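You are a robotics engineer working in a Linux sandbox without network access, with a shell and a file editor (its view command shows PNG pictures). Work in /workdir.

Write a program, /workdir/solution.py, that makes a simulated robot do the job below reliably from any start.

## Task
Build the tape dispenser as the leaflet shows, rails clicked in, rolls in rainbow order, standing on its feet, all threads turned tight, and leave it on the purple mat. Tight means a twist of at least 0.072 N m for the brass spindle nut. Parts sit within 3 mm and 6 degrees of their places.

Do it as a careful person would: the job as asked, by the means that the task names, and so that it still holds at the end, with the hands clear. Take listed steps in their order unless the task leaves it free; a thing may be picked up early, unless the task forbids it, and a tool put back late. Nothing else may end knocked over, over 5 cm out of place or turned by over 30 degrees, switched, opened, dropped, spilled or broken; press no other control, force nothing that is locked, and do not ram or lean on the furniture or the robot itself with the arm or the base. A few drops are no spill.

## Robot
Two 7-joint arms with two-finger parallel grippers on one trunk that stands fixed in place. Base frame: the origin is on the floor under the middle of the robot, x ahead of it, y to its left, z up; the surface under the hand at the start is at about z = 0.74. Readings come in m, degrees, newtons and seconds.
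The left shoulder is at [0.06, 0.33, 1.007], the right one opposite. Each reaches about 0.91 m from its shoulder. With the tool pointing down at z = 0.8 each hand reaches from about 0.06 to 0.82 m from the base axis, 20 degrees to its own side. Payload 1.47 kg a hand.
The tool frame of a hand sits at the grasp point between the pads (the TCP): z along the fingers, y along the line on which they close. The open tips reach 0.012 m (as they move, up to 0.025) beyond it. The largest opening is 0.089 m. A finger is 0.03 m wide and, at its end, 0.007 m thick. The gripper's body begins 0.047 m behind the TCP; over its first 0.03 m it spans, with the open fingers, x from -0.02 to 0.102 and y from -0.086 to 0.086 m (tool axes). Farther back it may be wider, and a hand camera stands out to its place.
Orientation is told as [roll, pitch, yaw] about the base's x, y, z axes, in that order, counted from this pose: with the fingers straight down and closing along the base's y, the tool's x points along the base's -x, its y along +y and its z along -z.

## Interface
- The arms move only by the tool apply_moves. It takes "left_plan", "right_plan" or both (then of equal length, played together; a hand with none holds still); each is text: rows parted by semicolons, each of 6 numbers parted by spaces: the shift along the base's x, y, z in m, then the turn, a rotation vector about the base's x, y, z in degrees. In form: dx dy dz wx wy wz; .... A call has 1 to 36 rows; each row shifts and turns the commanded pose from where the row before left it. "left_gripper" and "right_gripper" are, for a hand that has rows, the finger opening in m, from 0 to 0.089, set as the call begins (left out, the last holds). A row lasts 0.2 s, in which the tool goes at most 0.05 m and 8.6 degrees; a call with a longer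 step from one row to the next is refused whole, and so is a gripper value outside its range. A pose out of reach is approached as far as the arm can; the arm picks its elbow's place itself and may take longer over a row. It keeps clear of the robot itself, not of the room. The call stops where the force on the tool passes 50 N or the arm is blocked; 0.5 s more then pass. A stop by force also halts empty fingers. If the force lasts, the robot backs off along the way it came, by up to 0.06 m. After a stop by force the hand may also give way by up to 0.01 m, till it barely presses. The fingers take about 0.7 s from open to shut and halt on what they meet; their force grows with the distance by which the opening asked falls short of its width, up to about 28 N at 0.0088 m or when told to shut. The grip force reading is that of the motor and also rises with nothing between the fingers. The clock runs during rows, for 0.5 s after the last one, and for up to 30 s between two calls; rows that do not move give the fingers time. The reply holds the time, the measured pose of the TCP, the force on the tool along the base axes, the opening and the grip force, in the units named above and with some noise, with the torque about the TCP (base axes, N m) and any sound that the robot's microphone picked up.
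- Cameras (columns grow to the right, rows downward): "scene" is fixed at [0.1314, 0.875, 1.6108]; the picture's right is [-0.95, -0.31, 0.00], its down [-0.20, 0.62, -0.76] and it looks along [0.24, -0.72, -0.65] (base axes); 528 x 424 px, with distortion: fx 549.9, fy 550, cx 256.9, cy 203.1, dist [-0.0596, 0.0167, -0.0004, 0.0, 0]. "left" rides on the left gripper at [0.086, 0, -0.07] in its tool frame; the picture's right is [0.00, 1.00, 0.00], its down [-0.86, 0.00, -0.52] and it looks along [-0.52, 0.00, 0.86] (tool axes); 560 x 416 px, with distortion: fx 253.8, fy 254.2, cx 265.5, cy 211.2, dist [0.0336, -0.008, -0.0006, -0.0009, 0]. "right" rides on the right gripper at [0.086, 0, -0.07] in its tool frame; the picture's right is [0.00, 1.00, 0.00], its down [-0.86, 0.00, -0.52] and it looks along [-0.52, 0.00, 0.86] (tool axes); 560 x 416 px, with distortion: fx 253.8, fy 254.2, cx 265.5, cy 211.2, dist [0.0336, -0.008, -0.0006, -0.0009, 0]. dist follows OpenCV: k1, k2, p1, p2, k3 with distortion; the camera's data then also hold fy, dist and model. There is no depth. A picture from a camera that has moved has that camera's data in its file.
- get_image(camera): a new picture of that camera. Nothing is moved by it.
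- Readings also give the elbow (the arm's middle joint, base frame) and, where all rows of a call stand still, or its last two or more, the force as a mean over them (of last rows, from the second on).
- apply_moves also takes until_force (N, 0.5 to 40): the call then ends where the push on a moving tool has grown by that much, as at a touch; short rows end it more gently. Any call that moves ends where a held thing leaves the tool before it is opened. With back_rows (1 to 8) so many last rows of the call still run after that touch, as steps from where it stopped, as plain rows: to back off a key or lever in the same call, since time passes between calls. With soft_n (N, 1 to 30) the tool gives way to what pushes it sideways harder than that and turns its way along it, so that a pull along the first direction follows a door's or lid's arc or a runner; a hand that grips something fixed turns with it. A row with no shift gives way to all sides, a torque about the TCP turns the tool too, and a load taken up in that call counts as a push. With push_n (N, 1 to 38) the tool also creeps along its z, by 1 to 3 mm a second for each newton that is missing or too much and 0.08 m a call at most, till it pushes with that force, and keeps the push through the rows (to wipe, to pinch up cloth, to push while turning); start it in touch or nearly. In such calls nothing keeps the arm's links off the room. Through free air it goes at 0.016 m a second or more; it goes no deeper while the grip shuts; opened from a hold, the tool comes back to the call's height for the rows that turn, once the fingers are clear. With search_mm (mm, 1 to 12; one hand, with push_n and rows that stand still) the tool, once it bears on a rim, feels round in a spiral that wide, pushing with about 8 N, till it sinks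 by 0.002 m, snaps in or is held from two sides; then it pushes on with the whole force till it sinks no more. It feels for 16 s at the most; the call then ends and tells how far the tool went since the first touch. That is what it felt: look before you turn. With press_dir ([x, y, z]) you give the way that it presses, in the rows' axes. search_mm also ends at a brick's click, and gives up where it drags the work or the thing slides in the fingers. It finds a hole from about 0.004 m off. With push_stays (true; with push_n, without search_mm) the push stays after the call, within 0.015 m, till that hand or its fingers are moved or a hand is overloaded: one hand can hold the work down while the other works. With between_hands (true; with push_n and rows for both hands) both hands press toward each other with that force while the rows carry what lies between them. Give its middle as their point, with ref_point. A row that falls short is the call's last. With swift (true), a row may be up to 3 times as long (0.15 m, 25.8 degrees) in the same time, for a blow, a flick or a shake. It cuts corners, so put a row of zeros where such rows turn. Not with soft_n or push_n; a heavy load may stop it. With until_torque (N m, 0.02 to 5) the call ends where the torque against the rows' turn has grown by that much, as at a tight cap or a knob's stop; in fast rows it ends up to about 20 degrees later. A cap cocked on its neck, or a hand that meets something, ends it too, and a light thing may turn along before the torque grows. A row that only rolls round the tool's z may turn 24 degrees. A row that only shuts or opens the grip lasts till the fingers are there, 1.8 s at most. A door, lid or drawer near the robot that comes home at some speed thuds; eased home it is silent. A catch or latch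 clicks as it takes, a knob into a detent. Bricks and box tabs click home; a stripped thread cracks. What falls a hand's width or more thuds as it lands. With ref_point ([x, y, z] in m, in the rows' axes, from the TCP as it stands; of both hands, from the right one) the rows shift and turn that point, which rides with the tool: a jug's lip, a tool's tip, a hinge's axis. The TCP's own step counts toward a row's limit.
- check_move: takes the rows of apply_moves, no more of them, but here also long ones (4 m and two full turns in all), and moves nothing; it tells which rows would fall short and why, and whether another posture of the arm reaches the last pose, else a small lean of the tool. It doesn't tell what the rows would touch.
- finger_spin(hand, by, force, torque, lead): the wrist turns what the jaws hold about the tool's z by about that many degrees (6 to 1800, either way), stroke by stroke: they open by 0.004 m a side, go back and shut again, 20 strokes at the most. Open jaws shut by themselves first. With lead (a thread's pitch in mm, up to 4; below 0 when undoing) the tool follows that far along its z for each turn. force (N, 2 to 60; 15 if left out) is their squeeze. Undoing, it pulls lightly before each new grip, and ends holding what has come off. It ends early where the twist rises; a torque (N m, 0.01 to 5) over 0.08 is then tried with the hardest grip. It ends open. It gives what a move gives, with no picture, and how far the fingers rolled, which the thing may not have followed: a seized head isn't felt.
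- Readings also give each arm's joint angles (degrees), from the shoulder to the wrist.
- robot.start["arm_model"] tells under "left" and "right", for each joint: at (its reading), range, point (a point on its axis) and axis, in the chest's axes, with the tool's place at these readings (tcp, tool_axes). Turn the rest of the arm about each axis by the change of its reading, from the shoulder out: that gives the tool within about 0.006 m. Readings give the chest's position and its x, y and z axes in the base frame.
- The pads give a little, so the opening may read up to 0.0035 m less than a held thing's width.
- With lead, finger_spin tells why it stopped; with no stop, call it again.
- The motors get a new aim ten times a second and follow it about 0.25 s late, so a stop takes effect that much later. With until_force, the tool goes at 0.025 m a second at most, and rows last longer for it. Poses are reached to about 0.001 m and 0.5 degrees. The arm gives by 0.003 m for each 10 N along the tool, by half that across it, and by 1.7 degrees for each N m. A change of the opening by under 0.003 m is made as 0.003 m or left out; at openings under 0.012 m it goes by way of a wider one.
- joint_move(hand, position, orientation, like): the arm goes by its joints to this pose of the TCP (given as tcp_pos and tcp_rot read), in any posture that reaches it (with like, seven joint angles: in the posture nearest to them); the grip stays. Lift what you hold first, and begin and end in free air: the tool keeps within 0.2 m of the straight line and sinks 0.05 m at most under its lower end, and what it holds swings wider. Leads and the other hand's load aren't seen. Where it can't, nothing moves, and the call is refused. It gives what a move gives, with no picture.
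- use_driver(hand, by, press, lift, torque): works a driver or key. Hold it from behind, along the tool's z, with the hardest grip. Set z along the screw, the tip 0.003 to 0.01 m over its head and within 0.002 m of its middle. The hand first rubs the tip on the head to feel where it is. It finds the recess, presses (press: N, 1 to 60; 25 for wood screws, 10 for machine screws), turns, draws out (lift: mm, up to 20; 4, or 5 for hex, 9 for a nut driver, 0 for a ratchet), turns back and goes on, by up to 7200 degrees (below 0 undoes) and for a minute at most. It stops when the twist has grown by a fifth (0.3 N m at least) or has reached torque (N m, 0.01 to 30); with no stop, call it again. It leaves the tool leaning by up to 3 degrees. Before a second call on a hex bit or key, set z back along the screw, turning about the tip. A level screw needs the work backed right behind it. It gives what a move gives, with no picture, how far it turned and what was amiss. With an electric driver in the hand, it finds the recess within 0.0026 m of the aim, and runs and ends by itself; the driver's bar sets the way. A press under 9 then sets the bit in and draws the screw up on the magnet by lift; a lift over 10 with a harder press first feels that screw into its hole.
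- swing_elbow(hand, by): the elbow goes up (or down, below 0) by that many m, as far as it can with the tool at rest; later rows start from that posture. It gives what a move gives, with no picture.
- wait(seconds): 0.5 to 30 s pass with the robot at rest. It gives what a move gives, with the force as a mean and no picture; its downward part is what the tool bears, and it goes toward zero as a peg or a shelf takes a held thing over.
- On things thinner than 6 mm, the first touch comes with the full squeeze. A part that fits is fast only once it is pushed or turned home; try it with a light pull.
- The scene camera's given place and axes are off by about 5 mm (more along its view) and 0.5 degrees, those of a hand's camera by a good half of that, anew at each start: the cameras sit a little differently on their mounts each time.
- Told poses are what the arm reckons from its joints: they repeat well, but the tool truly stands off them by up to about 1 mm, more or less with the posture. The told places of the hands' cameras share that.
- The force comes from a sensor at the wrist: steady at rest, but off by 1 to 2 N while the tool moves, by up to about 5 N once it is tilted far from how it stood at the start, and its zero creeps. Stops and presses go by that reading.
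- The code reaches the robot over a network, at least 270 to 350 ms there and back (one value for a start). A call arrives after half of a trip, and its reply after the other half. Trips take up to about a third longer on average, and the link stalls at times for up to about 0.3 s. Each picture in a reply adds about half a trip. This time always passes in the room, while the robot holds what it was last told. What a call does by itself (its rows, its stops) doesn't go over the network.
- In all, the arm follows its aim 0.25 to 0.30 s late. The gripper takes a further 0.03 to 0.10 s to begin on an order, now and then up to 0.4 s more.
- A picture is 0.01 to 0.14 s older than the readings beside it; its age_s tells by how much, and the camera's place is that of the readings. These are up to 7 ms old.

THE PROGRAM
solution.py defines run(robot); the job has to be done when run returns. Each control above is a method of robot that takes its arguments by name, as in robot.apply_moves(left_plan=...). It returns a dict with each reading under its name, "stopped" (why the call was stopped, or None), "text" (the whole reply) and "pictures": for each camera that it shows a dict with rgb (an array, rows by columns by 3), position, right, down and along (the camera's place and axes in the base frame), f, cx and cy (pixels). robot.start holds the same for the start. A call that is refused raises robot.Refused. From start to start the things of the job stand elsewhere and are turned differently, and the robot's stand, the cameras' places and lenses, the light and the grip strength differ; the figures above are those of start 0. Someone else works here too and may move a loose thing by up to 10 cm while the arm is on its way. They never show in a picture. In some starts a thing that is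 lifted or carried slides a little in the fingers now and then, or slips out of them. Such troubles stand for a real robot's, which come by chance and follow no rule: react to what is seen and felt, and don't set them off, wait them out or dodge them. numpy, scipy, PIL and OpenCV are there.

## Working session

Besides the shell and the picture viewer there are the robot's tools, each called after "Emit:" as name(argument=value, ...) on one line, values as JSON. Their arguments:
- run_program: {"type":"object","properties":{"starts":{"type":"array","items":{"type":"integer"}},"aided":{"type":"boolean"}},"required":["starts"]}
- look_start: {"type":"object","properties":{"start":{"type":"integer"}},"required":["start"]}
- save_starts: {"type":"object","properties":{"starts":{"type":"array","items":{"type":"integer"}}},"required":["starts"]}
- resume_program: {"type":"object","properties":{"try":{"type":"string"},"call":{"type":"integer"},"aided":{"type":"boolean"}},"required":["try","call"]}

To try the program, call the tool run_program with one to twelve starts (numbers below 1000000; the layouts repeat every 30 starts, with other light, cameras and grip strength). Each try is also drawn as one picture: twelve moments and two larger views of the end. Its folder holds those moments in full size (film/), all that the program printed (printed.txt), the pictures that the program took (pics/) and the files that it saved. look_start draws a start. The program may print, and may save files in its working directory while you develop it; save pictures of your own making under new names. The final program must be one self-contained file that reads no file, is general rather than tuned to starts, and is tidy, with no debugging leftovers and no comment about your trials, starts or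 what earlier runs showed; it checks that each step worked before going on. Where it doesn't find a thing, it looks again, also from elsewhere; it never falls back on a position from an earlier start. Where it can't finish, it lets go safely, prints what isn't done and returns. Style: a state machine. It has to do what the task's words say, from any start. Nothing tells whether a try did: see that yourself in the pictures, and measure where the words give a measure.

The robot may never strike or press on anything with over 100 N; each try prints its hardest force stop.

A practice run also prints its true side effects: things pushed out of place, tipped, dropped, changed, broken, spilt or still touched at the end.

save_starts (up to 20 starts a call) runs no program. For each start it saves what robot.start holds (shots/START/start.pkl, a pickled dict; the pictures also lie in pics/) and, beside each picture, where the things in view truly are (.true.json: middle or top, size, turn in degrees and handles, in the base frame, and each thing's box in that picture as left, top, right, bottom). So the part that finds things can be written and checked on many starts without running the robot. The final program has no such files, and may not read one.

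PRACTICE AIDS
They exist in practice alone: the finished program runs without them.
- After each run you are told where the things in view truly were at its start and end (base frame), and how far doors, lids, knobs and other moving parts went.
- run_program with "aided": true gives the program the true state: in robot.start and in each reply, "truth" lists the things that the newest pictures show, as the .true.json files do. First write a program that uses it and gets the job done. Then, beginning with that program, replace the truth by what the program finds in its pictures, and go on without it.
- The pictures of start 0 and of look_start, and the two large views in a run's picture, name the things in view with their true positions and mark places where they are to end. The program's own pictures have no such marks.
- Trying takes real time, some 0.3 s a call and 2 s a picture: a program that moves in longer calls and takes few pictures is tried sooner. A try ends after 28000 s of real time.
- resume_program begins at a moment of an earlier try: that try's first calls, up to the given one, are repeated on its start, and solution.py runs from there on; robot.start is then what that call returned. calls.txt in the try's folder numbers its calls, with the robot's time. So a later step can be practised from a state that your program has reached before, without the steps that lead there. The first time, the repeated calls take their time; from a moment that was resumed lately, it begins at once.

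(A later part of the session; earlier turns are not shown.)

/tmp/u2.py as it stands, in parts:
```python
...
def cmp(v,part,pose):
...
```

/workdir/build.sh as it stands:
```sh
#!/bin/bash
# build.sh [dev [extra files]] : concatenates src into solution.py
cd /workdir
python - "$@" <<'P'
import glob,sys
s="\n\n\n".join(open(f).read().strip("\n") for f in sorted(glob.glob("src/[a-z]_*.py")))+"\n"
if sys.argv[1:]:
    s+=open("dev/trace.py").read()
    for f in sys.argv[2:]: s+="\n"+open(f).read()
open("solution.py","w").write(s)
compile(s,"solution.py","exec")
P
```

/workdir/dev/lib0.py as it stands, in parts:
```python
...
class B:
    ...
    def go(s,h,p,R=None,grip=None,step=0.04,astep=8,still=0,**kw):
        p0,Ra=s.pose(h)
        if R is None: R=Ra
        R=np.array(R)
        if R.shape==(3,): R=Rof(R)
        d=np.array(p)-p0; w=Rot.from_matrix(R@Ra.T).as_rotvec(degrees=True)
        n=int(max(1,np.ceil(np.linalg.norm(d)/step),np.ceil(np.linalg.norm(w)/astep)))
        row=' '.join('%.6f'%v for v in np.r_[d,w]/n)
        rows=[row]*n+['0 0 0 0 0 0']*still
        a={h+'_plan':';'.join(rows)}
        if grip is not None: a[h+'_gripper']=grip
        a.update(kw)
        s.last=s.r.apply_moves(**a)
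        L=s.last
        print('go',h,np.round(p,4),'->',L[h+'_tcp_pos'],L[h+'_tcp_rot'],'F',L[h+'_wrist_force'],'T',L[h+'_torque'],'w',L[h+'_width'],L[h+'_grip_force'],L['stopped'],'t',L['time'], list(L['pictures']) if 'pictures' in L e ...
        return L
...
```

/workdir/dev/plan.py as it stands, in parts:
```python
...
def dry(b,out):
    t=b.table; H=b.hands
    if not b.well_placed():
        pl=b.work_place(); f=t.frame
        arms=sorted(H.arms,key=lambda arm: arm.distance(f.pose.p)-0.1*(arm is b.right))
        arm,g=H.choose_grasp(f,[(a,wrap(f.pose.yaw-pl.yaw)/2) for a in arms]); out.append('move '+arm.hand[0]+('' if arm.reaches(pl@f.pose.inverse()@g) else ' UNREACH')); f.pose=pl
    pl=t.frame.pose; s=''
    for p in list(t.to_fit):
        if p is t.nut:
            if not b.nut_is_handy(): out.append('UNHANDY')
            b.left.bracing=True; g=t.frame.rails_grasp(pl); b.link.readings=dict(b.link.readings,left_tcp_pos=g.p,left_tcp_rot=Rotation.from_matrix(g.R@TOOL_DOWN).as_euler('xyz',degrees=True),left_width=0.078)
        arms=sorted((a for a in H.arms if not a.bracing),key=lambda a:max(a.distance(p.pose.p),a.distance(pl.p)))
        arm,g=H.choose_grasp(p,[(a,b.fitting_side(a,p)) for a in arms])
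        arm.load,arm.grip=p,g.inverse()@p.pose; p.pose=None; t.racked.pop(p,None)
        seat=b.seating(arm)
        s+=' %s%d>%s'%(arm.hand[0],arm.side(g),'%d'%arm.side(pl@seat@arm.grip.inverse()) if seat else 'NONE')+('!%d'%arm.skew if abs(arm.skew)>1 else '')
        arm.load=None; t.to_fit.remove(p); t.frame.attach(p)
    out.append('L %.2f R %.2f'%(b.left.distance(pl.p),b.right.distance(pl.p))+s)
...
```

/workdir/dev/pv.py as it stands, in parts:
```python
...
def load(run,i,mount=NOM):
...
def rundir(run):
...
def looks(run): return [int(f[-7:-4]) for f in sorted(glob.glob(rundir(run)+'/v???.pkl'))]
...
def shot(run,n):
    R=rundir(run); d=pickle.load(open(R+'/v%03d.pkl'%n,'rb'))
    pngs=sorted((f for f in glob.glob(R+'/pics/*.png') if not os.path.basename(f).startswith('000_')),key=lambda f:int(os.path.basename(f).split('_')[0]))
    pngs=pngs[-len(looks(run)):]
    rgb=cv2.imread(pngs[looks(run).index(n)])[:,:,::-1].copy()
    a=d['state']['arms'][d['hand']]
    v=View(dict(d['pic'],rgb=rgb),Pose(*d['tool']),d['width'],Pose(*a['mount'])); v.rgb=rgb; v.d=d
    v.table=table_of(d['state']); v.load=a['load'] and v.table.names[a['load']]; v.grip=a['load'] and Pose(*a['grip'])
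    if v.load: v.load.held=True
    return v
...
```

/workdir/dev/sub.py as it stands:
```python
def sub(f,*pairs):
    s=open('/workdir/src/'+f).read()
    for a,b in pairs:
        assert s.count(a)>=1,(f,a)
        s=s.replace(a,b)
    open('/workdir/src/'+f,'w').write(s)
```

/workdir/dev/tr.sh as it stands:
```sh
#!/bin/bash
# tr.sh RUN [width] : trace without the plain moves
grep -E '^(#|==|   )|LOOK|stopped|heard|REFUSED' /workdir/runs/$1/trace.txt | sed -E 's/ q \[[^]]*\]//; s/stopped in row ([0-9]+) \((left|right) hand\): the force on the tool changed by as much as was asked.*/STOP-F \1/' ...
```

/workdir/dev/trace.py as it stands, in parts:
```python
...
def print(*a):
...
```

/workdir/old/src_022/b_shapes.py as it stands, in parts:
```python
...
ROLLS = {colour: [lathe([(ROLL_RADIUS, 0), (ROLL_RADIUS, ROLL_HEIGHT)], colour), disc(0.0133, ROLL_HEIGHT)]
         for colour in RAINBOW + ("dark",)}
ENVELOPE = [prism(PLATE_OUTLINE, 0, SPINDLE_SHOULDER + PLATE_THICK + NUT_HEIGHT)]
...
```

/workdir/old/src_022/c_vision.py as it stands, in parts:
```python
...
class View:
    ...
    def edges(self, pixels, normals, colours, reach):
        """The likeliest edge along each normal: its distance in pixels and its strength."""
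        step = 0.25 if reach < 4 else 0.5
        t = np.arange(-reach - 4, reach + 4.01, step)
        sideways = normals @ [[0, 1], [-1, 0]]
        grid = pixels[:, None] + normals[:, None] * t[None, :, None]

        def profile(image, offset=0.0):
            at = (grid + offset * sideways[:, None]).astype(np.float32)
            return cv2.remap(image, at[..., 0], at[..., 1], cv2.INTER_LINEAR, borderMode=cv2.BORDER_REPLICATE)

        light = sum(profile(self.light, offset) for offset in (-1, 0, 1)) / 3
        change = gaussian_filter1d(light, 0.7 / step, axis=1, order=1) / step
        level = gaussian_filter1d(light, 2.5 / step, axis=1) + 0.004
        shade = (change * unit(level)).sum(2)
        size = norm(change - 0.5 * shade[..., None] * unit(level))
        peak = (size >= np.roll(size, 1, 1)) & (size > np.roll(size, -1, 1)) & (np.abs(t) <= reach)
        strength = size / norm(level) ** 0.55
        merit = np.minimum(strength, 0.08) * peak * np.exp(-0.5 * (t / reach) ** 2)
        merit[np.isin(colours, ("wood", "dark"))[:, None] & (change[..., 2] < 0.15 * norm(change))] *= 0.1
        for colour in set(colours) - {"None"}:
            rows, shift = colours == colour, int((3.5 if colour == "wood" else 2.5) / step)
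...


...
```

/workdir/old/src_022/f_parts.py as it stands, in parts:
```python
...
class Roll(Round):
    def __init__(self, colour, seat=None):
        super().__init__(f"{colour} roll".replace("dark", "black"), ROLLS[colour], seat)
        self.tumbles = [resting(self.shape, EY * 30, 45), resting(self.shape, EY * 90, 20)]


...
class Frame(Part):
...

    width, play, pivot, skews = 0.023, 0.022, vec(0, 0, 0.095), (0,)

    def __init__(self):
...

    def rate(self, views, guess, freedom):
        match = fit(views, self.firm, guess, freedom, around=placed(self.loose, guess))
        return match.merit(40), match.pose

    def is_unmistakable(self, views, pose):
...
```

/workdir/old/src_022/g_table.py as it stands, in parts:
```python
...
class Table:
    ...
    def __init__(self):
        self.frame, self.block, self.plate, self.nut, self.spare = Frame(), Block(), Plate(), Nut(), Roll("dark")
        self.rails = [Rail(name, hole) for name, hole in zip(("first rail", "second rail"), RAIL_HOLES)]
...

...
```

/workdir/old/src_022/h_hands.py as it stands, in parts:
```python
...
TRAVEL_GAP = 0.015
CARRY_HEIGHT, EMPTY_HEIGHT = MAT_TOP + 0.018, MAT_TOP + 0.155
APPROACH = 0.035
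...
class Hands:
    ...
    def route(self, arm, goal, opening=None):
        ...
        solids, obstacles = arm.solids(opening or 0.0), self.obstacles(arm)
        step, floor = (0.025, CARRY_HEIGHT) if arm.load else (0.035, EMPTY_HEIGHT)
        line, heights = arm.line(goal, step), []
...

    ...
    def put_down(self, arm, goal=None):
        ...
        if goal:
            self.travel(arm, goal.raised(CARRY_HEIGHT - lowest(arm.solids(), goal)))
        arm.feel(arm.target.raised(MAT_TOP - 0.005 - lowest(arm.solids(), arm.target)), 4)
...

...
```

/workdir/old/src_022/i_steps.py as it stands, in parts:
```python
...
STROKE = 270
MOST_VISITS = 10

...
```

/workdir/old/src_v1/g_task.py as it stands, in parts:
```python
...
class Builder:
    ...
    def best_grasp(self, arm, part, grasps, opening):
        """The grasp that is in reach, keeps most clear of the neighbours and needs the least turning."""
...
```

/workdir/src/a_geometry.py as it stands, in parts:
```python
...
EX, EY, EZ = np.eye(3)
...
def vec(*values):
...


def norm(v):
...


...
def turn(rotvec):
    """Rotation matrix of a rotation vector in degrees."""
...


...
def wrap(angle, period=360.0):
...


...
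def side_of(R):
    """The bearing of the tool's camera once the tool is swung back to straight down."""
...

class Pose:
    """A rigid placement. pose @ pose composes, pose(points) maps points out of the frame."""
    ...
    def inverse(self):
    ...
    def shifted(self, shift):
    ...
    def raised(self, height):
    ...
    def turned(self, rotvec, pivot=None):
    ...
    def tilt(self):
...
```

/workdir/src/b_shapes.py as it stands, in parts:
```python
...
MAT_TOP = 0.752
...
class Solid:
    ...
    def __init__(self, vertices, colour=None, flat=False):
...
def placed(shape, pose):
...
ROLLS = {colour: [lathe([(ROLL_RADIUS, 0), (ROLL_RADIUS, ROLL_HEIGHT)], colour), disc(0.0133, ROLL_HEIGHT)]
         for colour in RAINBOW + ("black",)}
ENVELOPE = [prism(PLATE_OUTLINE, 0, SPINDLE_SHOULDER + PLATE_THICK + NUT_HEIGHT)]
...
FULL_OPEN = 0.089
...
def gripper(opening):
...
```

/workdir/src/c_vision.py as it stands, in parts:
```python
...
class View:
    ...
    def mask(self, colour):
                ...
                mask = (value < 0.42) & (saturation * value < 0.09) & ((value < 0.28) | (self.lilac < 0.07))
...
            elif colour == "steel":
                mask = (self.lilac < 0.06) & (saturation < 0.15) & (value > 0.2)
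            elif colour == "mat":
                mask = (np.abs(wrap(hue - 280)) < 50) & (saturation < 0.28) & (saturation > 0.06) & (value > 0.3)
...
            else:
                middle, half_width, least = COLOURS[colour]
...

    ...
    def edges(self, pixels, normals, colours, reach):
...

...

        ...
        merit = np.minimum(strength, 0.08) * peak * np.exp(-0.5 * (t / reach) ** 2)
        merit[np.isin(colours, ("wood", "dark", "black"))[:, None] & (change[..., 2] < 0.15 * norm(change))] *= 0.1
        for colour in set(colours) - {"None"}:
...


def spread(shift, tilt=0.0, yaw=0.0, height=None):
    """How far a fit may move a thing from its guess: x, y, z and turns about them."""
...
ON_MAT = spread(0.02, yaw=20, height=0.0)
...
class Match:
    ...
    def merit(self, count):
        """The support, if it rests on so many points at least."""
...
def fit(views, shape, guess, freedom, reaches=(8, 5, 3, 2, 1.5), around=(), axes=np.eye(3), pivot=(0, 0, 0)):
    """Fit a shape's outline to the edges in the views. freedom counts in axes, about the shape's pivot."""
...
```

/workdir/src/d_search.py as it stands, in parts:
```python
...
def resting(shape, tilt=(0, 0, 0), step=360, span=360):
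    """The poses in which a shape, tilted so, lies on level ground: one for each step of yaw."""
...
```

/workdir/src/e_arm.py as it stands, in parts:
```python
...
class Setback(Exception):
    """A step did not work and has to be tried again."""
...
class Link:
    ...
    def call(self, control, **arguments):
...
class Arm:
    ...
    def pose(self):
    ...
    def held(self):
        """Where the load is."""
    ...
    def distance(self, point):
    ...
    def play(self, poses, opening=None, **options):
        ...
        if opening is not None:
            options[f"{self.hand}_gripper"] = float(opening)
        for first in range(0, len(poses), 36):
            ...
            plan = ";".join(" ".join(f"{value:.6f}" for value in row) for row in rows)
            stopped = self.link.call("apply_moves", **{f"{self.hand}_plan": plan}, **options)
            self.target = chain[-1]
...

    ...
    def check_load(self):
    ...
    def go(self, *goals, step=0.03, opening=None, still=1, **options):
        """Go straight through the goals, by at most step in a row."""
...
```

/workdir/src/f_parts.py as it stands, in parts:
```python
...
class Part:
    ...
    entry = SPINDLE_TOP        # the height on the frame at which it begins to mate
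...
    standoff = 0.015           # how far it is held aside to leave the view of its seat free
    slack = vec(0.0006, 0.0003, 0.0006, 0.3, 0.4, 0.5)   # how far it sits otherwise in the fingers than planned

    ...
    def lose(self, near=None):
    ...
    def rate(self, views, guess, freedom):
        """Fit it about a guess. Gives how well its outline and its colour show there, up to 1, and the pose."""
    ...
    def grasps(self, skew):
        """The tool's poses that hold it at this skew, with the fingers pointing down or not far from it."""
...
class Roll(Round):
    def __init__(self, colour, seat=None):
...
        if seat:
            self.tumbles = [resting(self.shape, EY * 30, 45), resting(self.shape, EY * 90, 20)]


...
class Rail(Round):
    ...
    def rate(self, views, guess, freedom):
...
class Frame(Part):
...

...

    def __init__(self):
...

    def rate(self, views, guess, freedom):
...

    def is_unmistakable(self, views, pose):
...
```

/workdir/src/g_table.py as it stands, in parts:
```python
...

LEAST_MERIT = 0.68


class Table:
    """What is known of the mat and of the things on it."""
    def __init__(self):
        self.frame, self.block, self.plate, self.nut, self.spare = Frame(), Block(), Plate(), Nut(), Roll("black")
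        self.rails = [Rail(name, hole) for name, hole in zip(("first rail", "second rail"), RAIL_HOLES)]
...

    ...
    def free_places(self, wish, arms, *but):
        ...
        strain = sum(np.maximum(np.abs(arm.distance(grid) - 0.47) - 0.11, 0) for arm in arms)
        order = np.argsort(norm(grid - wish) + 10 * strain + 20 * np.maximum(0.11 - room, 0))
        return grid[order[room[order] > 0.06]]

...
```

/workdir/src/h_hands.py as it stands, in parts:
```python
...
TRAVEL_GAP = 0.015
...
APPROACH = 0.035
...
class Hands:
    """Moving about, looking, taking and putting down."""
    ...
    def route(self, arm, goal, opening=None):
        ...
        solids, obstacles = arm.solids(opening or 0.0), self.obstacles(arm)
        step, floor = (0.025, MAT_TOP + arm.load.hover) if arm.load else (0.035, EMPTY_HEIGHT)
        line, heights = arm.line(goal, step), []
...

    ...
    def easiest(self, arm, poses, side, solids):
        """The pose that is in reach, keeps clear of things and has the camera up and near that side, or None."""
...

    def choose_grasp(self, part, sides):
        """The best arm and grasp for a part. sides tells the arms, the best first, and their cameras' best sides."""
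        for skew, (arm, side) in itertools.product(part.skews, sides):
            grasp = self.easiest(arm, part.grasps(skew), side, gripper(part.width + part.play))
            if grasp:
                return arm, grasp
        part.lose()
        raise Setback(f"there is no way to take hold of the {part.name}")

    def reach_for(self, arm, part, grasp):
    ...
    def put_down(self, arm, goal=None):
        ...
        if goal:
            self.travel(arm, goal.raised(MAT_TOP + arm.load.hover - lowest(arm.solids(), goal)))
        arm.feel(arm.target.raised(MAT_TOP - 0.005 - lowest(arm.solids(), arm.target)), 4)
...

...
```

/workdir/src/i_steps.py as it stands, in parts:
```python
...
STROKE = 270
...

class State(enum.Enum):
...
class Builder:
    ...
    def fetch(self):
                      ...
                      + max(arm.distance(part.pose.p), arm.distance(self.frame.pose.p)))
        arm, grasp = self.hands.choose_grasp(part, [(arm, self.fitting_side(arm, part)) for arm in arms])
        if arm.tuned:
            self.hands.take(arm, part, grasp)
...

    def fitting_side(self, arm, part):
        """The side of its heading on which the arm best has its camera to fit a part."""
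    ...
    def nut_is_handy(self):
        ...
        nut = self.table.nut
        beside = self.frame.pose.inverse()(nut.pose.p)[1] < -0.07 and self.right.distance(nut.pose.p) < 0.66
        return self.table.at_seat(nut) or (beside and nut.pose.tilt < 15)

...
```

View /tmp/a.png

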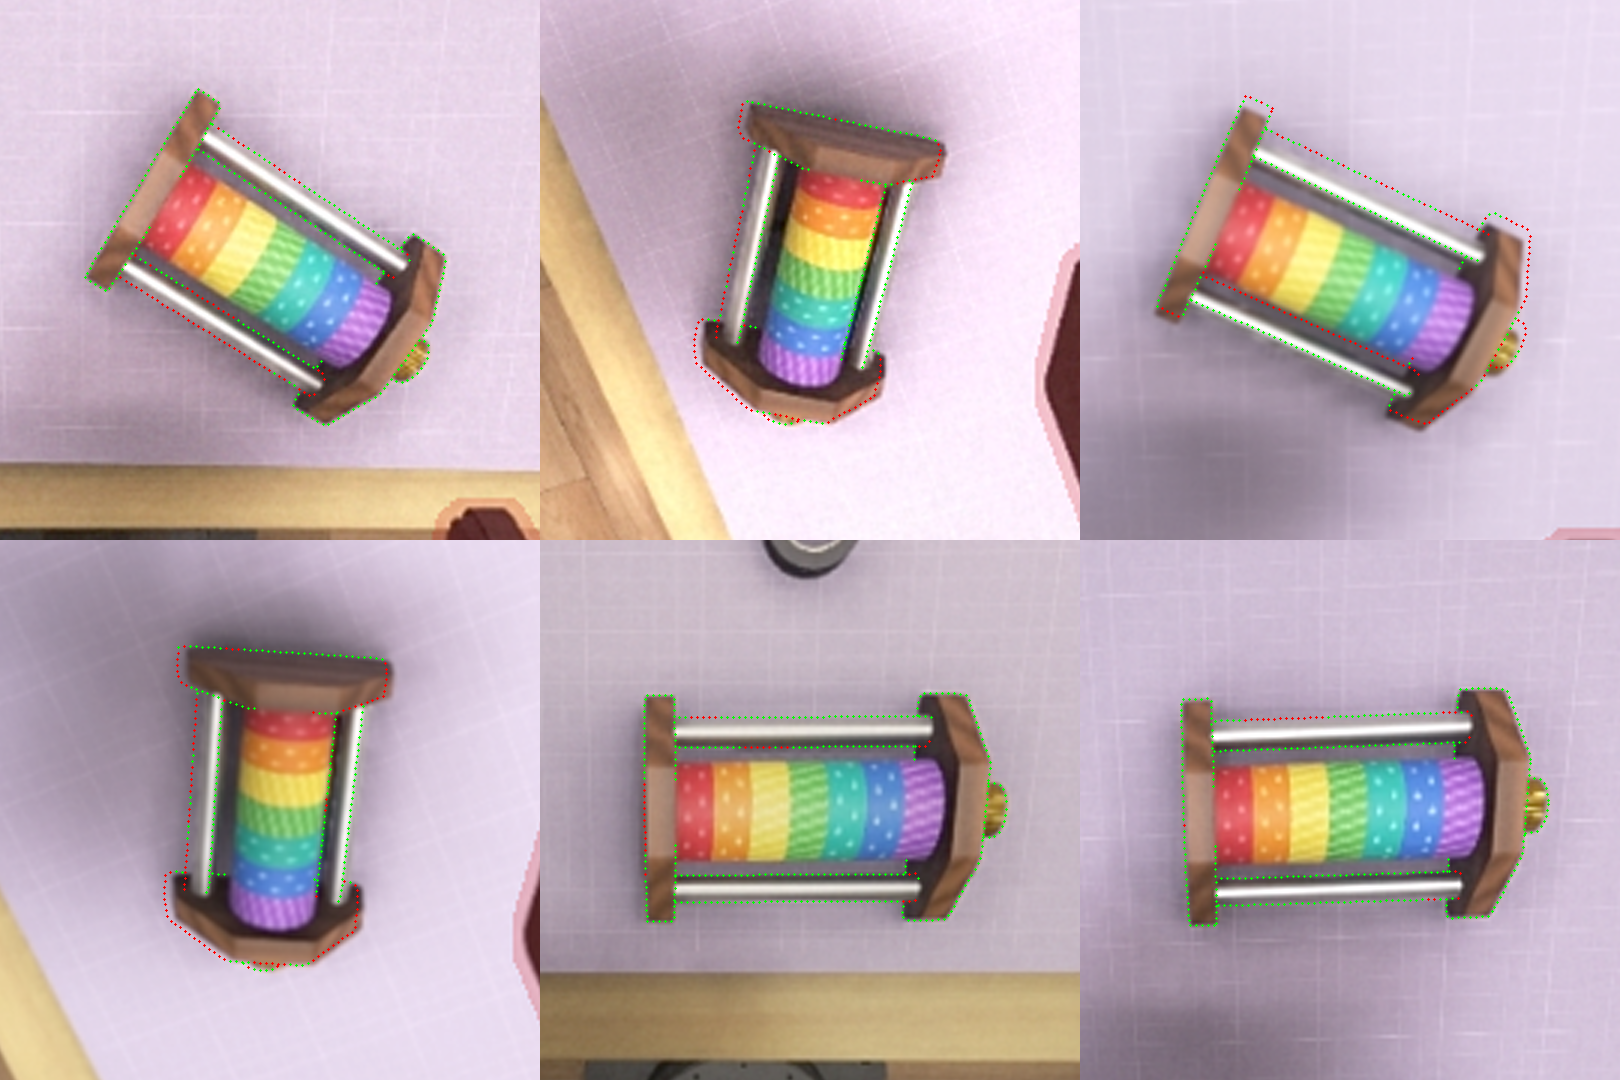

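```bash
cd /workdir && python - <<'P'
exec(open('dev/sub.py').read())
sub('b_shapes.py',('RAINBOW + ("dark",)}','RAINBOW + ("black",)}'))
sub('c_vision.py',
('''            elif colour == "steel":''','''            elif colour == "black":
                mask = (value < 0.52) & (saturation * value < 0.09) & ((value < 0.28) | (self.lilac < 0.105))
            elif colour == "steel":'''),
('''                mask = (np.abs(wrap(hue - 280)) < 50) & (saturation < 0.28) & (saturation > 0.06) & (value > 0.3)
''','''                mask = (np.abs(wrap(hue - 280)) < 50) & (saturation < 0.28) & (saturation > 0.06) & (value > 0.3)
                mask &= self.mask("black") == 0
'''),
('np.isin(colours, ("wood", "dark"))','np.isin(colours, ("wood", "dark", "black"))'))
sub('f_parts.py',
('''        super().__init__(f"{colour} roll".replace("dark", "black"), ROLLS[colour], seat)
        self.tumbles = [resting(self.shape, EY * 30, 45), resting(self.shape, EY * 90, 20)]''',
'''        super().__init__(f"{colour} roll", ROLLS[colour], seat)
        if seat:
            self.tumbles = [resting(self.shape, EY * 30, 45), resting(self.shape, EY * 90, 20)]'''),
('''        match = fit(views, self.firm, guess, freedom, around=placed(self.loose, guess))
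        return match.merit(40), match.pose
''','''        """Lying rails mirror too much to go by. From the side, the arm's own errors show as height and tilt."""
        shape = [solid for solid in self.firm if solid.colour or guess.tilt < 45]
        around = placed([solid for solid in self.shape if solid not in shape], guess)
        if views[-1].tool.tilt < 135:
            freedom = freedom + spread(0.0, tilt=0.5, height=0.002)
        match = fit(views, shape, guess, freedom, around=around)
        shift = (match.pose.p - guess.p) * (1, 1, 0)
        return match.merit(40), guess.turned(EZ * (match.pose.yaw - guess.yaw)).shifted(shift)
'''),
('''    width, play, pivot, skews = 0.023, 0.022, vec(0, 0, 0.095), (0,)
''','''    width, play, pivot, skews, hover = 0.023, 0.022, vec(0, 0, 0.095), (0,), 0.008
'''),
('''    standoff = 0.015 ''','''    hover = 0.018              # how high it is carried over the bare mat
    standoff = 0.015 '''))
sub('g_table.py',('Roll("dark")','Roll("black")'))
sub('h_hands.py',
('CARRY_HEIGHT, EMPTY_HEIGHT = MAT_TOP + 0.018, MAT_TOP + 0.155','EMPTY_HEIGHT = MAT_TOP + 0.155'),
('(0.025, CARRY_HEIGHT)','(0.025, MAT_TOP + arm.load.hover)'),
('goal.raised(CARRY_HEIGHT - lowest','goal.raised(MAT_TOP + arm.load.hover - lowest'))
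sub('i_steps.py',('MOST_VISITS = 10','MOST_VISITS = 15'))
P
sed -i 's/t.spare.pose=at(.black washi roll.)/t.spare.pose=at("black washi roll")/' dev/plan.py
sed -i "s/v.mask('dark')/v.mask('black')/" /tmp/u8.py; python /tmp/u8.py | cut -c1-30 | tr '\n' '|'; echo; python /tmp/u9.py | cut -c1-90
cat > /tmp/u10.py <<'P'
exec(open('/tmp/u2.py').read())
import re
for R in sorted(os.path.basename(d) for d in glob.glob('/workdir/runs/02[12]_*')):
    out=[]
    for n in looks(R):
        d=pickle.load(open(rundir(R)+'/v%03d.pkl'%n,'rb'))
        if Pose(*d['tool']).tilt<135 and len(out)<4:
            v=shot(R,n); f=v.table.frame; m,p=v.table.rate([v],f,f.pose,ON_MAT); out.append('%d %.2f %s'%(n,m,re.sub('tilt.*yaw','',cmp(v,f,p))))
    print(R,' | '.join(out))
P
python /tmp/u10.py
```

```text
11 6 sup 0.78 fill 0.89 val 0.|11 11 sup 0.76 fill 0.79 val 0|11 13 sup 0.91 fill 0.89 val 0|11 18 sup 0.82 fill 0.91 val 0|3 6 sup 0.88 fill 0.79 val 0.4|3 11 sup 0.63 fill 0.72 val 0.|3 13 sup 0.75 fill 0.77 val 0.|3 18 sup 0.77 fill 0.83 val 0.|29 6 sup 0.67 fill 0.90 val 0.|29 11 sup 0.62 fill 0.72 val 0|29 13 sup 0.76 fill 0.83 val 0|29 18 sup 0.73 fill 0.89 val 0|14 6 sup 0.65 fill 0.95 val 0.|14 11 sup 0.65 fill 0.74 val 0|14 13 sup 0.67 fill 0.86 val 0|14 18 sup 0.64 fill 0.90 val 0|
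022_start3 352 0.99 1.00 err [0. 1. 0.] tilt 90/90.0 yaw 109.0/-31.9 fill 0.85 [(array([-0
022_start3 354 0.93 0.94 err [-0.5  1.2  0. ] tilt 90/90.0 yaw 109.0/-32.0 fill 0.76 [(arr
022_start14 336 0.98 0.99 err [0.9 0.1 0. ] tilt 90/90.0 yaw 110.0/-24.4 fill 0.84 [(array
022_start14 338 0.94 0.93 err [0.2 0.2 0. ] tilt 90/90.0 yaw 110.0/-24.3 fill 0.74 [(array
022_start11 330 0.90 0.92 err [-0.2  0.4  0. ] tilt 90/90.0 yaw 232.0/0.6 fill 0.84 [(arra
022_start20 297 0.99 1.00 err [ 0.3 -0.7  0. ] tilt 90/90.0 yaw 184.0/1.5 fill 0.85 [(arra
021_start1 222 0.88 err [ 1.   0.7 -0.5]  -40.0/-39.5 | 224 0.86 err [ 0.9  0.4 -0.5]  -40.0/-39.7
022_start11 255 0.83 err [-0.7  0.5 -0.5]  1.0/1.0 | 257 0.83 err [-0.6  0.6 -0.5]  1.0/1.0
022_start14 254 0.84 err [-0.1  0.6 -0.5]  -25.0/-25.0 | 256 0.86 err [-0.2  0.3 -0.5]  -25.0/-24.7
022_start20 220 0.92 err [ 0.8  0.2 -0.5]  3.0/2.5 | 222 0.91 err [ 0.8 -0.5 -0.5]  3.0/2.5
022_start29 277 0.85 err [ 1.   0.6 -0.5]  -23.0/-22.6 | 282 0.85 err [ 1.   0.5 -0.5]  -23.0/-22.6 | 287 0.81 err [ 1.2  0.3 -0.5]  -23.0/-22.8 | 292 0.86 err [ 1.3  0.3 -0.5]  -23.0/-22.8
022_start3 248 0.86 err [-0.2  0.6 -0.5]  -30.0/-30.1 | 250 0.88 err [-0.1  0.3 -0.5]  -30.0/-30.1 | 271 0.86 err [-0.7  0.6 -0.5]  -30.0/-30.4 | 273 0.90 err [-0.7  0.  -0.5]  -30.0/-30.3
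022_start8 241 0.90 err [-1.8 -0.3 -0.5]  -13.0/-13.3 | 243 0.88 err [-1.8 -0.4 -0.5]  -13.0/-13.5
```

```bash
cd /workdir && for d in runs/02[12]_*; do grep -B3 'slipped out' $d/trace.txt | grep -E 'w 0.0 |left the tool' | sed -E 's/ F \[.*w / w /; s/ q \[[^]]*\]//' | cut -c1-250 | sed "s|^|${d:9} |"; grep -A12 'slipped out' $d/trace.txt | grep -E 'settle .* True' | grep -v moved | grep -v black| cut -c1-140; done
```

```text
start1 87 t182 apply r 17 {} [0.4721, 0.0224, 0.8123] [-0.4, 0.2, 147.2] w the measured one 
   settle orange roll True 0.98 0.93 0.92  [0.5075 0.072  0.752 ] err [ 0.5  0.  -0.5] tilt 0/0.0
start14 108 t213 apply r 12 {} [0.5031, 0.005, 0.8854] [0.1, 0.0, 162.5] w the measured one 
   settle red roll True 0.92 0.93 0.92  [0.5174 0.0419 0.7546] err [ 0.1 -1.1 -2.8] tilt 0/14.2
start20 103 t212 apply l 17 {} [0.4526, -0.0047, 0.934] [-0.2, 0.1, -172.6] w the measured one ['heard: thud']
start20 130 t260 apply l 13 {} [0.4788, -0.014, 0.9377] [0.0, 0.0, -169.7] w the measured one ['heard: thud']
   settle yellow roll True 1.00 0.94 0.94  [0.4495 0.0299 0.752 ] err [ 0.5 -0.9 -0.5] tilt 0/0.0
   settle green roll True 0.97 0.92 0.92  [0.4944 0.0143 0.752 ] err [-0.4 -0.3 -0.5] tilt 0/0.0
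start29 333 t698 apply r 19 {} [0.5141, -0.1142, 0.9351] [-0.2, -0.1, 3.5] w the measured one ['heard: thud']
   settle nut True 0.82 0.83 0.76  [ 0.5202 -0.1189  0.7628] err [0.1 0.8 0.3] tilt 90/90.0
start3 189 t386 apply l 19 {} [0.4435, -0.0302, 0.9138] [0.1, 0.2, 160.1] w the measured one 
start3 262 t534 apply r 18 {} [0.4819, -0.2958, 0.8316] [-0.1, -0.2, -40.3] w the measured one 
   settle blue roll True 0.97 0.92 0.91  [0.456  0.0144 0.752 ] err [ 0.   0.6 -0.5] tilt 0/0.0
   settle nut True 0.84 0.92 0.72  [ 0.5029 -0.3566  0.7493] err [-0.8  1.3  2.8] tilt 0/10.8
start8 187 t380 apply l 20 {} [0.5912, 0.2177, 0.8122] [-0.2, 0.0, -164.5] w the measured one 
   settle purple roll True 0.90 0.92 0.91  [0.6182 0.2871 0.7616] err [-1.   1.  -9.7] tilt 0/18.9
```

```bash
cd /workdir && python - <<'P'
exec(open('dev/sub.py').read())
sub('g_table.py',('np.maximum(0.11 - room, 0)','np.maximum(ELBOW_ROOM - room, 0)'),
('LEAST_MERIT = 0.68\n','LEAST_MERIT = 0.68\nELBOW_ROOM = 0.125\n'))
sub('h_hands.py',
('''    def choose_grasp(self, part, sides):
        """The best arm and grasp for a part. sides tells the arms, the best first, and their cameras' best sides."""
        for skew, (arm, side) in itertools.product(part.skews, sides):
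            grasp = self.easiest(arm, part.grasps(skew), side, gripper(part.width + part.play))
            if grasp:
                return arm, grasp
        part.lose()
        raise Setback(f"there is no way to take hold of the {part.name}")
''','''    def best_grasp(self, part, sides):
        """The best arm and grasp, or None. sides tells the arms, the best first, and their cameras' best sides."""
        for skew, (arm, side) in itertools.product(part.skews, sides):
            grasp = self.easiest(arm, part.grasps(skew), side, gripper(part.width + part.play))
            if grasp:
                return arm, grasp
        return None

    def choose_grasp(self, part, sides):
        choice = self.best_grasp(part, sides)
        if not choice:
            part.lose()
            raise Setback(f"there is no way to take hold of the {part.name}")
        return choice
'''))
sub('i_steps.py',
('''        arm, grasp = self.hands.choose_grasp(part, [(arm, self.fitting_side(arm, part)) for arm in arms])
        if arm.tuned:''','''        sides = [(arm, self.fitting_side(arm, part)) for arm in arms]
        crowded = norm((part.pose(part.points) - self.frame.pose.p)[:, :2]).min() < ELBOW_ROOM - 0.01
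        if crowded and not self.left.bracing and not self.hands.best_grasp(part, sides):
            return State.MOVE_FRAME
        arm, grasp = self.hands.choose_grasp(part, sides)
        if arm.tuned:'''),
('''        beside = self.frame.pose.inverse()(nut.pose.p)[1] < -0.07 and self.right.distance(nut.pose.p) < 0.66
''','''        off = self.frame.pose.inverse()(nut.pose.p)
        beside = off[1] < -0.05 and norm(off[:2]) > 0.12 and self.right.distance(nut.pose.p) < 0.66
'''))
P
cat > dev/drop.py <<'P'
# ---- dev: lets go of parts on purpose, to exercise the recovery
DROPS={}; STOP_AFTER=[None]
_route=Hands.route
def _r(self,arm,goal,opening=None):
    if arm.load and DROPS.get(arm.load.name):
        frac=DROPS[arm.load.name].pop(0)
        if frac is not None:
            def cut(*path,**kw):
                del arm.go
                k=max(1,int(round(min(frac,1)*len(path)))); arm.go(*path[:k],**kw)
                if frac>1: arm.go(arm.target.shifted(arm.load.standoff*(frac-1)*turn(EZ*side_of(arm.target.R))@EX))
                print('DROP',arm.load.name,'%.2f'%frac,arm.held.p)
                for w in(min(arm.width+0.03,FULL_OPEN),None,0.0):
                    arm.link.call('apply_moves',**{arm.hand+'_plan':';'.join(['0 0 0 0 0 0']*4)},**({} if w is None else {arm.hand+'_gripper':w}))
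                arm.check_load()
            arm.go=cut
    return _route(self,arm,goal,opening)
Hands.route=_r
_attach=Table.attach
class _Stop(Exception): pass
def _a(self,part):
    _attach(self,part)
    if part.name==STOP_AFTER[0]: raise _Stop
Table.attach=_a
_run=run
def run(robot):
    plan(np.random.default_rng(int(abs(sum(robot.start['left_tcp_pos']))*1e4)))
    try: _run(robot)
    except _Stop: pass
P
cat > dev/d1.py <<'P'
def plan(rng):
    DROPS['first rail']=[rng.uniform(0.1,1)]; DROPS['second rail']=[rng.uniform(0.1,1)]; STOP_AFTER[0]='second rail'
P
(python dev/plan.py 0 1 2 3 4 5 6 7 8 9 10 11 12 13 14 > /tmp/p1.txt & python dev/plan.py 15 16 17 18 19 20 21 22 23 24 25 26 27 28 29 > /tmp/p2.txt; wait); cat /tmp/p1.txt /tmp/p2.txt | awk '{printf "%s %s %s %s %s %s %s|", $1,$3,$4,$5,$6,$7,$8} /NONE|UN|no /{print}' ; ./build.sh dev dev/drop.py dev/d1.py
```

```text
0 move r L 0.62 R 0.36|1 move r L 0.58 R 0.32|2 move r L 0.58 R 0.45|3 move r L 0.58 R 0.43|4 L 0.52 R 0.50 r-71>-65 r159>154|5 L 0.53 R 0.48 r-68>-63 r148>161|6 L 0.61 R 0.48 r-60>-54 r156>161|7 move r L 0.57 R 0.44|8 move r L 0.58 R 0.57|9 L 0.56 R 0.52 r-68>-61 r148>154|10 move r L 0.62 R 0.29|11 move r L 0.62 R 0.46|12 move r L 0.58 R 0.49|13 move r L 0.60 R 0.44|14 move r L 0.58 R 0.47|15 move r L 0.48 R 0.51|16 move r L 0.58 R 0.40|17 move r L 0.58 R 0.37|18 move r L 0.62 R 0.44|19 move r L 0.59 R 0.36|20 L 0.57 R 0.50 r-51>-54 r150>156|21 move r L 0.58 R 0.42|22 move r L 0.54 R 0.50|23 move r L 0.58 R 0.42|24 move r L 0.58 R 0.47|25 L 0.60 R 0.51 r-48>-52 r152>159|26 move r L 0.58 R 0.40|27 move r L 0.58 R 0.39|28 move r L 0.58 R 0.49|29 move r L 0.58 R 0.49|
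```

Emit:
run_program(starts=[4,9,25], aided=true)

```text
start 4: the program ran to its end; ended at 172 s after 79 calls; force stops 0; side effects: none; picture: runs/023_start4/film.png
truly, at the start (base frame, m): purple mat top [0.402, -0.011, 0.752], turned -90.0 degrees; dispenser frame middle [0.447, -0.014, 0.822], turned -90.0 degrees; red washi roll middle [0.407, 0.124, 0.759], turned 90.0 degrees; orange washi roll middle [0.492, 0.264, 0.759], turned 90.0 degrees; yellow washi roll middle [0.407, 0.264, 0.759], turned 90.0 degrees; green washi roll middle [0.492, 0.124, 0.759], turned 90.0 degrees; teal washi roll middle [0.492, 0.194, 0.759], turned 90.0 degrees; blue washi roll middle [0.407, 0.334, 0.759], turned 90.0 degrees; purple washi roll middle [0.492, 0.334, 0.759], turned 90.0 degrees; end plate middle [0.397, -0.194, 0.758], turned -90.0 degrees; tape rail middle [0.517, -0.233, 0.819], turned 90.0 degrees; tape rail middle [0.517, -0.289, 0.819], turned 90.0 degrees; brass spindle nut middle [0.407, -0.311, 0.759], turned 90.0 degrees; purple project board middle [0.402, -0.011, 0.764], turned -90.0 degrees; black washi roll middle [0.407, 0.194, 0.759], turned 90.0 degrees; dispenser leaflet middle [0.76, -0.104, 0.873], turned -87.0 degrees
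truly, at the end (base frame, m): purple mat top [0.402, -0.011, 0.752], turned -90.0 degrees; dispenser frame middle [0.446, -0.013, 0.822], turned -89.0 degrees; red washi roll middle [0.407, 0.124, 0.759], turned 90.0 degrees; orange washi roll middle [0.492, 0.264, 0.759], turned 90.0 degrees; yellow washi roll middle [0.407, 0.264, 0.759], turned 90.0 degrees; green washi roll middle [0.492, 0.124, 0.759], turned 90.0 degrees; teal washi roll middle [0.492, 0.194, 0.759], turned 90.0 degrees; blue washi roll middle [0.407, 0.334, 0.759], turned 90.0 degrees; purple washi roll middle [0.492, 0.334, 0.759], turned 90.0 degrees; end plate middle [0.396, -0.196, 0.758], turned -92.0 degrees; tape rail middle [0.479, -0.025, 0.819], turned -40.0 degrees; tape rail middle [0.413, -0.026, 0.819], turned -109.0 degrees; brass spindle nut middle [0.407, -0.311, 0.759], turned 90.0 degrees; purple project board middle [0.402, -0.011, 0.764], turned -90.0 degrees; black washi roll middle [0.407, 0.194, 0.759], turned 90.0 degrees; dispenser leaflet middle [0.76, -0.104, 0.873], turned -87.0 degrees
20 DROP first rail 0.88 [ 0.4808 -0.0255  0.7992]
23 Setback: the first rail slipped out of the fingers.
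44 The first rail is on.
51 DROP second rail 0.94 [ 0.4149 -0.027   0.8154]
54 Setback: the second rail slipped out of the fingers.
79 The second rail is on.

start 9: the program ran to its end; ended at 581 s after 346 calls; force stops 0; side effects: none; picture: runs/023_start9/film.png
truly, at the start (base frame, m): purple mat top [0.439, -0.033, 0.752], turned -91.0 degrees; dispenser frame middle [0.484, -0.037, 0.822], turned -91.0 degrees; red washi roll middle [0.447, 0.102, 0.759], turned 89.0 degrees; orange washi roll middle [0.534, 0.241, 0.759], turned 89.0 degrees; yellow washi roll middle [0.449, 0.242, 0.759], turned 89.0 degrees; green washi roll middle [0.532, 0.101, 0.759], turned 89.0 degrees; teal washi roll middle [0.533, 0.171, 0.759], turned 89.0 degrees; blue washi roll middle [0.45, 0.312, 0.759], turned 89.0 degrees; purple washi roll middle [0.535, 0.311, 0.759], turned 89.0 degrees; end plate middle [0.432, -0.216, 0.758], turned -91.0 degrees; tape rail middle [0.551, -0.257, 0.819], turned 89.0 degrees; tape rail middle [0.55, -0.313, 0.819], turned 89.0 degrees; brass spindle nut middle [0.44, -0.333, 0.759], turned 89.0 degrees; purple project board middle [0.439, -0.033, 0.764], turned -91.0 degrees; black washi roll middle [0.448, 0.172, 0.759], turned 89.0 degrees; dispenser leaflet middle [0.826, -0.077, 0.873], turned -85.0 degrees
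truly, at the end (base frame, m): purple mat top [0.44, -0.033, 0.752], turned -91.0 degrees; dispenser frame middle [0.464, -0.03, 0.822], turned -92.0 degrees; red washi roll middle [0.447, 0.102, 0.759], turned 89.0 degrees; orange washi roll middle [0.534, 0.241, 0.759], turned 89.0 degrees; yellow washi roll middle [0.449, 0.242, 0.759], turned 89.0 degrees; green washi roll middle [0.532, 0.101, 0.759], turned 89.0 degrees; teal washi roll middle [0.533, 0.171, 0.759], turned 89.0 degrees; blue washi roll middle [0.45, 0.312, 0.759], turned 89.0 degrees; purple washi roll middle [0.535, 0.311, 0.759], turned 89.0 degrees; end plate middle [0.432, -0.216, 0.758], turned -91.0 degrees; tape rail middle [0.497, -0.043, 0.819], turned 104.0 degrees; tape rail middle [0.457, -0.268, 0.758], turned 90.0 degrees; brass spindle nut middle [0.44, -0.333, 0.759], turned 89.0 degrees; letter b peg middle [0.578, -0.613, 0.764], turned -180.0 degrees; black washi roll middle [0.448, 0.172, 0.759], turned 89.0 degrees; letter peg holder middle [0.62, -0.655, 0.749], turned -90.0 degrees
20 DROP first rail 0.67 [ 0.5299 -0.1195  0.7698]
23 Setback: the right hand did not get through.
61 Setback: the first rail does not go on.
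96 Setback: the first rail does not go on.
132 Setback: the first rail does not go on.
165 Setback: the first rail does not go on.
190 Setback: the first rail does not go on.
216 Setback: the first rail does not go on.
242 Setback: the first rail does not go on.
267 Setback: the first rail does not go on.
282 The first rail is on.
289 DROP second rail 0.21 [ 0.5295 -0.2678  0.8051]
292 Setback: the second rail slipped out of the fingers.
302 Setback: the second rail is not where it was.
308 Setback: the second rail is not where it was.
316 Setback: the second rail is not where it was.
322 Setback: the second rail is not where it was.
325 Setback: the right hand did not get through.
327 Setback: the right hand did not get through.
329 Setback: the right hand did not get through.
331 Setback: the right hand did not get through.
333 Setback: the right hand did not get through.
335 Setback: the right hand did not get through.
337 Setback: the right hand did not get through.
339 Setback: the right hand did not get through.
341 Setback: the right hand did not get through.
343 Setback: the right hand did not get through.
345 Setback: the right hand did not get through.
346 Not done: fit the second rail, fit the red roll, fit the orange roll, fit the yellow roll, fit the green roll, fit the teal roll, fit the blue roll, fit the purple roll, fit the end plate, fit the nut, see the dispenser stand on its feet.

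start 25: the program ran to its end; ended at 417 s after 207 calls; force stops 0; side effects: none; picture: runs/023_start25/film.png
truly, at the start (base frame, m): purple mat top [0.452, -0.079, 0.752], turned -87.0 degrees; dispenser frame middle [0.497, -0.079, 0.822], turned -87.0 degrees; red washi roll middle [0.449, 0.057, 0.759], turned 93.0 degrees; orange washi roll middle [0.526, 0.201, 0.759], turned 93.0 degrees; yellow washi roll middle [0.441, 0.196, 0.759], turned 93.0 degrees; green washi roll middle [0.534, 0.061, 0.759], turned 93.0 degrees; teal washi roll middle [0.53, 0.131, 0.759], turned 93.0 degrees; blue washi roll middle [0.437, 0.266, 0.759], turned 93.0 degrees; purple washi roll middle [0.522, 0.271, 0.759], turned 93.0 degrees; end plate middle [0.457, -0.261, 0.758], turned -87.0 degrees; tape rail middle [0.579, -0.294, 0.819], turned 93.0 degrees; tape rail middle [0.582, -0.35, 0.819], turned 93.0 degrees; brass spindle nut middle [0.474, -0.378, 0.759], turned 93.0 degrees; black washi roll middle [0.445, 0.126, 0.759], turned 93.0 degrees; purple project board middle [0.452, -0.079, 0.764], turned -87.0 degrees
truly, at the end (base frame, m): purple mat top [0.452, -0.078, 0.752], turned -87.0 degrees; dispenser frame middle [0.497, -0.079, 0.822], turned -87.0 degrees; red washi roll middle [0.449, 0.057, 0.759], turned 93.0 degrees; orange washi roll middle [0.526, 0.201, 0.759], turned 93.0 degrees; yellow washi roll middle [0.441, 0.196, 0.759], turned 93.0 degrees; green washi roll middle [0.534, 0.061, 0.759], turned 93.0 degrees; teal washi roll middle [0.53, 0.131, 0.759], turned 93.0 degrees; blue washi roll middle [0.437, 0.266, 0.759], turned 93.0 degrees; purple washi roll middle [0.522, 0.271, 0.759], turned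 93.0 degrees; end plate middle [0.457, -0.261, 0.758], turned -87.0 degrees; tape rail middle [0.33, -0.05, 0.758], turned 91.0 degrees; tape rail middle [0.582, -0.35, 0.819], turned 93.0 degrees; brass spindle nut middle [0.474, -0.378, 0.759], turned 93.0 degrees; letter e peg middle [0.62, -0.642, 0.764], turned 0.0 degrees; black washi roll middle [0.445, 0.126, 0.759], turned 93.0 degrees
20 DROP first rail 0.65 [ 0.5458 -0.1574  0.7692]
23 Setback: the first rail slipped out of the fingers.
105 Setback: the first rail slipped out of the fingers.
207 Not done: fit the first rail, fit the second rail, fit the red roll, fit the orange roll, fit the yellow roll, fit the green roll, fit the teal roll, fit the blue roll, fit the purple roll, fit the end plate, fit the nut, see the dispenser stand on its feet.
```

```bash
cd /workdir; dev/tr.sh 023_start25 170 | sed -n '/DROP/,$p' | head -75
```

```text
# DROP first rail 0.65 [ 0.5458 -0.1574  0.7692]
# Setback: the first rail slipped out of the fingers.
== RECOVER after call 23 t53 cpu 2
== SURVEY after call 24 t55 cpu 2
26 LOOK right None 
   settle first rail True 0.86 0.86 0.80  [ 0.5545 -0.1585  0.758 ] err [-1.1  0.  -0.2] tilt 90/90.0
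== FETCH after call 26 t57 cpu 4
28 LOOK right None 
   settle first rail True 0.00 0.95 raw 0.00 moved [ 0.  -0.4  0. ] err [-1.1  0.5 -0.2] tilt 90/90.0
30 LOOK right None 
   settle first rail True 0.91 0.96 raw 0.97 moved [0.4 0.  0. ] err [-1.5  0.6 -0.2] tilt 90/90.0
== SET_DOWN after call 34 t76 cpu 10
36 t84 apply r 12 {'until_force': 4} [0.2918, -0.05, 0.7808] [-0.1, 0.2, -179.1] F [0.0, 0.0, 0.2] T [0.02, 0.01, -0.01] w 0.0115 28.1 STOP-F 11
== SURVEY after call 38 t88 cpu 10
40 LOOK right None 
   settle first rail True 0.83 0.71  [ 0.2661 -0.0502  0.758 ] err [-0.1 -0.1 -0.2] tilt 90/90.0
== FETCH after call 40 t91 cpu 11
42 LOOK right None 
   settle first rail True 0.75 0.81 0.79 raw 0.81 moved [1.9 0.6 0. ] err [-2.   0.2 -0.2] tilt 90/90.0
44 LOOK right None 
   settle first rail True 0.74 0.80 0.72 raw 0.80 moved [-0.1 -0.4  0. ] err [-1.9 -0.6 -0.2] tilt 90/90.0
== SET_DOWN after call 48 t106 cpu 14
50 t111 apply r 12 {'until_force': 4} [0.2931, -0.05, 0.7803] [0.2, 0.1, -178.8] F [0.1, 0.3, -0.4] T [-0.04, 0.01, 0.0] w 0.0115 27.9 STOP-F 12
== SURVEY after call 52 t115 cpu 14
54 LOOK right None 
   settle first rail True 0.81 0.74  [ 0.2669 -0.051   0.758 ] err [ 0.1  0.8 -0.2] tilt 90/90.0
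== FETCH after call 54 t118 cpu 14
56 LOOK right None 
   settle first rail True 0.72 0.78 0.77 raw 0.78 moved [1.3 0.8 0. ] err [-1.2 -0.2 -0.2] tilt 90/90.0
58 LOOK right None 
   settle first rail True 0.72 0.76 0.76 raw 0.78 moved [-0.4 -0.9  0. ] err [-0.7 -0.9 -0.2] tilt 90/90.0
== SET_DOWN after call 62 t133 cpu 17
64 t138 apply r 12 {'until_force': 4} [0.2945, -0.0501, 0.7799] [0.1, -0.1, -178.9] F [0.3, 0.1, -0.3] T [-0.04, 0.03, 0.0] w 0.0115 27.8 STOP-F 12
== SURVEY after call 66 t142 cpu 17
68 LOOK right None 
   settle first rail True 0.87 0.80  [ 0.2671 -0.0497  0.758 ] err [ 0.9  0.8 -0.2] tilt 90/90.0
== FETCH after call 68 t144 cpu 18
70 LOOK right None 
   settle first rail True 0.72 0.80 0.80 raw 0.78 moved [1.1 0.  0. ] err [-0.2  0.5 -0.2] tilt 90/90.0
72 LOOK right None 
   settle first rail True 0.72 0.78 0.77 raw 0.78 moved [ 0.8 -0.9  0. ] err [-1.1  1.3 -0.2] tilt 90/90.0
== SET_DOWN after call 76 t160 cpu 21
78 t165 apply r 12 {'until_force': 4} [0.2924, -0.0514, 0.7796] [-0.3, 0.1, -179.3] F [0.0, 0.2, 0.6] T [-0.02, 0.02, 0.0] w 0.0115 27.8 STOP-F 12
== SURVEY after call 80 t169 cpu 21
82 LOOK right None 
   settle first rail True 0.80 0.76  [ 0.2677 -0.0517  0.758 ] err [-0.7  0.2 -0.2] tilt 90/90.0
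== FETCH after call 82 t172 cpu 22
84 LOOK right None 
   settle first rail True 0.74 0.77 0.74 raw 0.80 moved [-0.5 -0.7  0. ] err [-0.1 -0.2 -0.2] tilt 90/90.0
86 LOOK right None 
   settle first rail True 0.72 0.79 0.72 raw 0.78 moved [0.8 0.1 0. ] err [-0.9  0.4 -0.2] tilt 90/90.0
== SET_DOWN after call 90 t187 cpu 25
92 t192 apply r 12 {'until_force': 4} [0.2935, -0.0509, 0.7799] [0.3, 0.0, -178.9] F [-0.4, 0.2, -0.2] T [-0.04, -0.06, 0.0] w 0.0115 27.5 STOP-F 12
== SURVEY after call 94 t196 cpu 25
96 LOOK right None 
   settle first rail True 0.84 0.79  [ 0.2665 -0.0515  0.758 ] err [ 0.5  0.7 -0.2] tilt 90/90.0
== FETCH after call 96 t199 cpu 26
98 LOOK right None 
   settle first rail True 0.76 0.82 0.79 raw 0.82 moved [ 0.6 -0.5  0. ] err [-0.1  0.5 -0.2] tilt 90/90.0
100 LOOK right None 
   settle first rail True 0.74 0.80 0.73 raw 0.80 moved [1.1 0.  0. ] err [-1.2  0.5 -0.2] tilt 90/90.0
== SET_DOWN after call 104 t214 cpu 29
105 t216 apply r 4 {} [0.2931, -0.051, 0.7988] [-0.2, 0.0, -178.9] F [0.1, -0.1, -0.2] T [0.0, 0.01, 0.01] w 0.0 22.7 stopped in row 4 (right hand): the held thing left t
# Setback: the first rail slipped out of the fingers.
== RECOVER after call 105 t216 cpu 29
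== SURVEY after call 106 t218 cpu 29
108 LOOK right None 
   settle first rail True 0.74 0.70  [ 0.2678 -0.0525  0.758 ] err [ 0.3  0.2 -0.2] tilt 90/90.0
== FETCH after call 108 t220 cpu 30
110 LOOK right None 
   settle first rail True 0.75 0.81 0.81 raw 0.81 moved [ 0.7 -0.4  0. ] err [-0.5  1.4 -0.2] tilt 90/90.0
112 LOOK right None 
   settle first rail True 0.74 0.79 0.79 raw 0.80 moved [0.8 0.  0. ] err [-1.3  1.3 -0.2] tilt 90/90.0
== SET_DOWN after call 116 t236 cpu 33
118 t241 apply r 12 {'until_force': 4} [0.293, -0.0503, 0.7792] [0.0, -0.1, -179.1] F [-0.6, 0.1, 1.4] T [-0.09, 0.06, 0.02] w 0.0115 27.7 STOP-F 11
```

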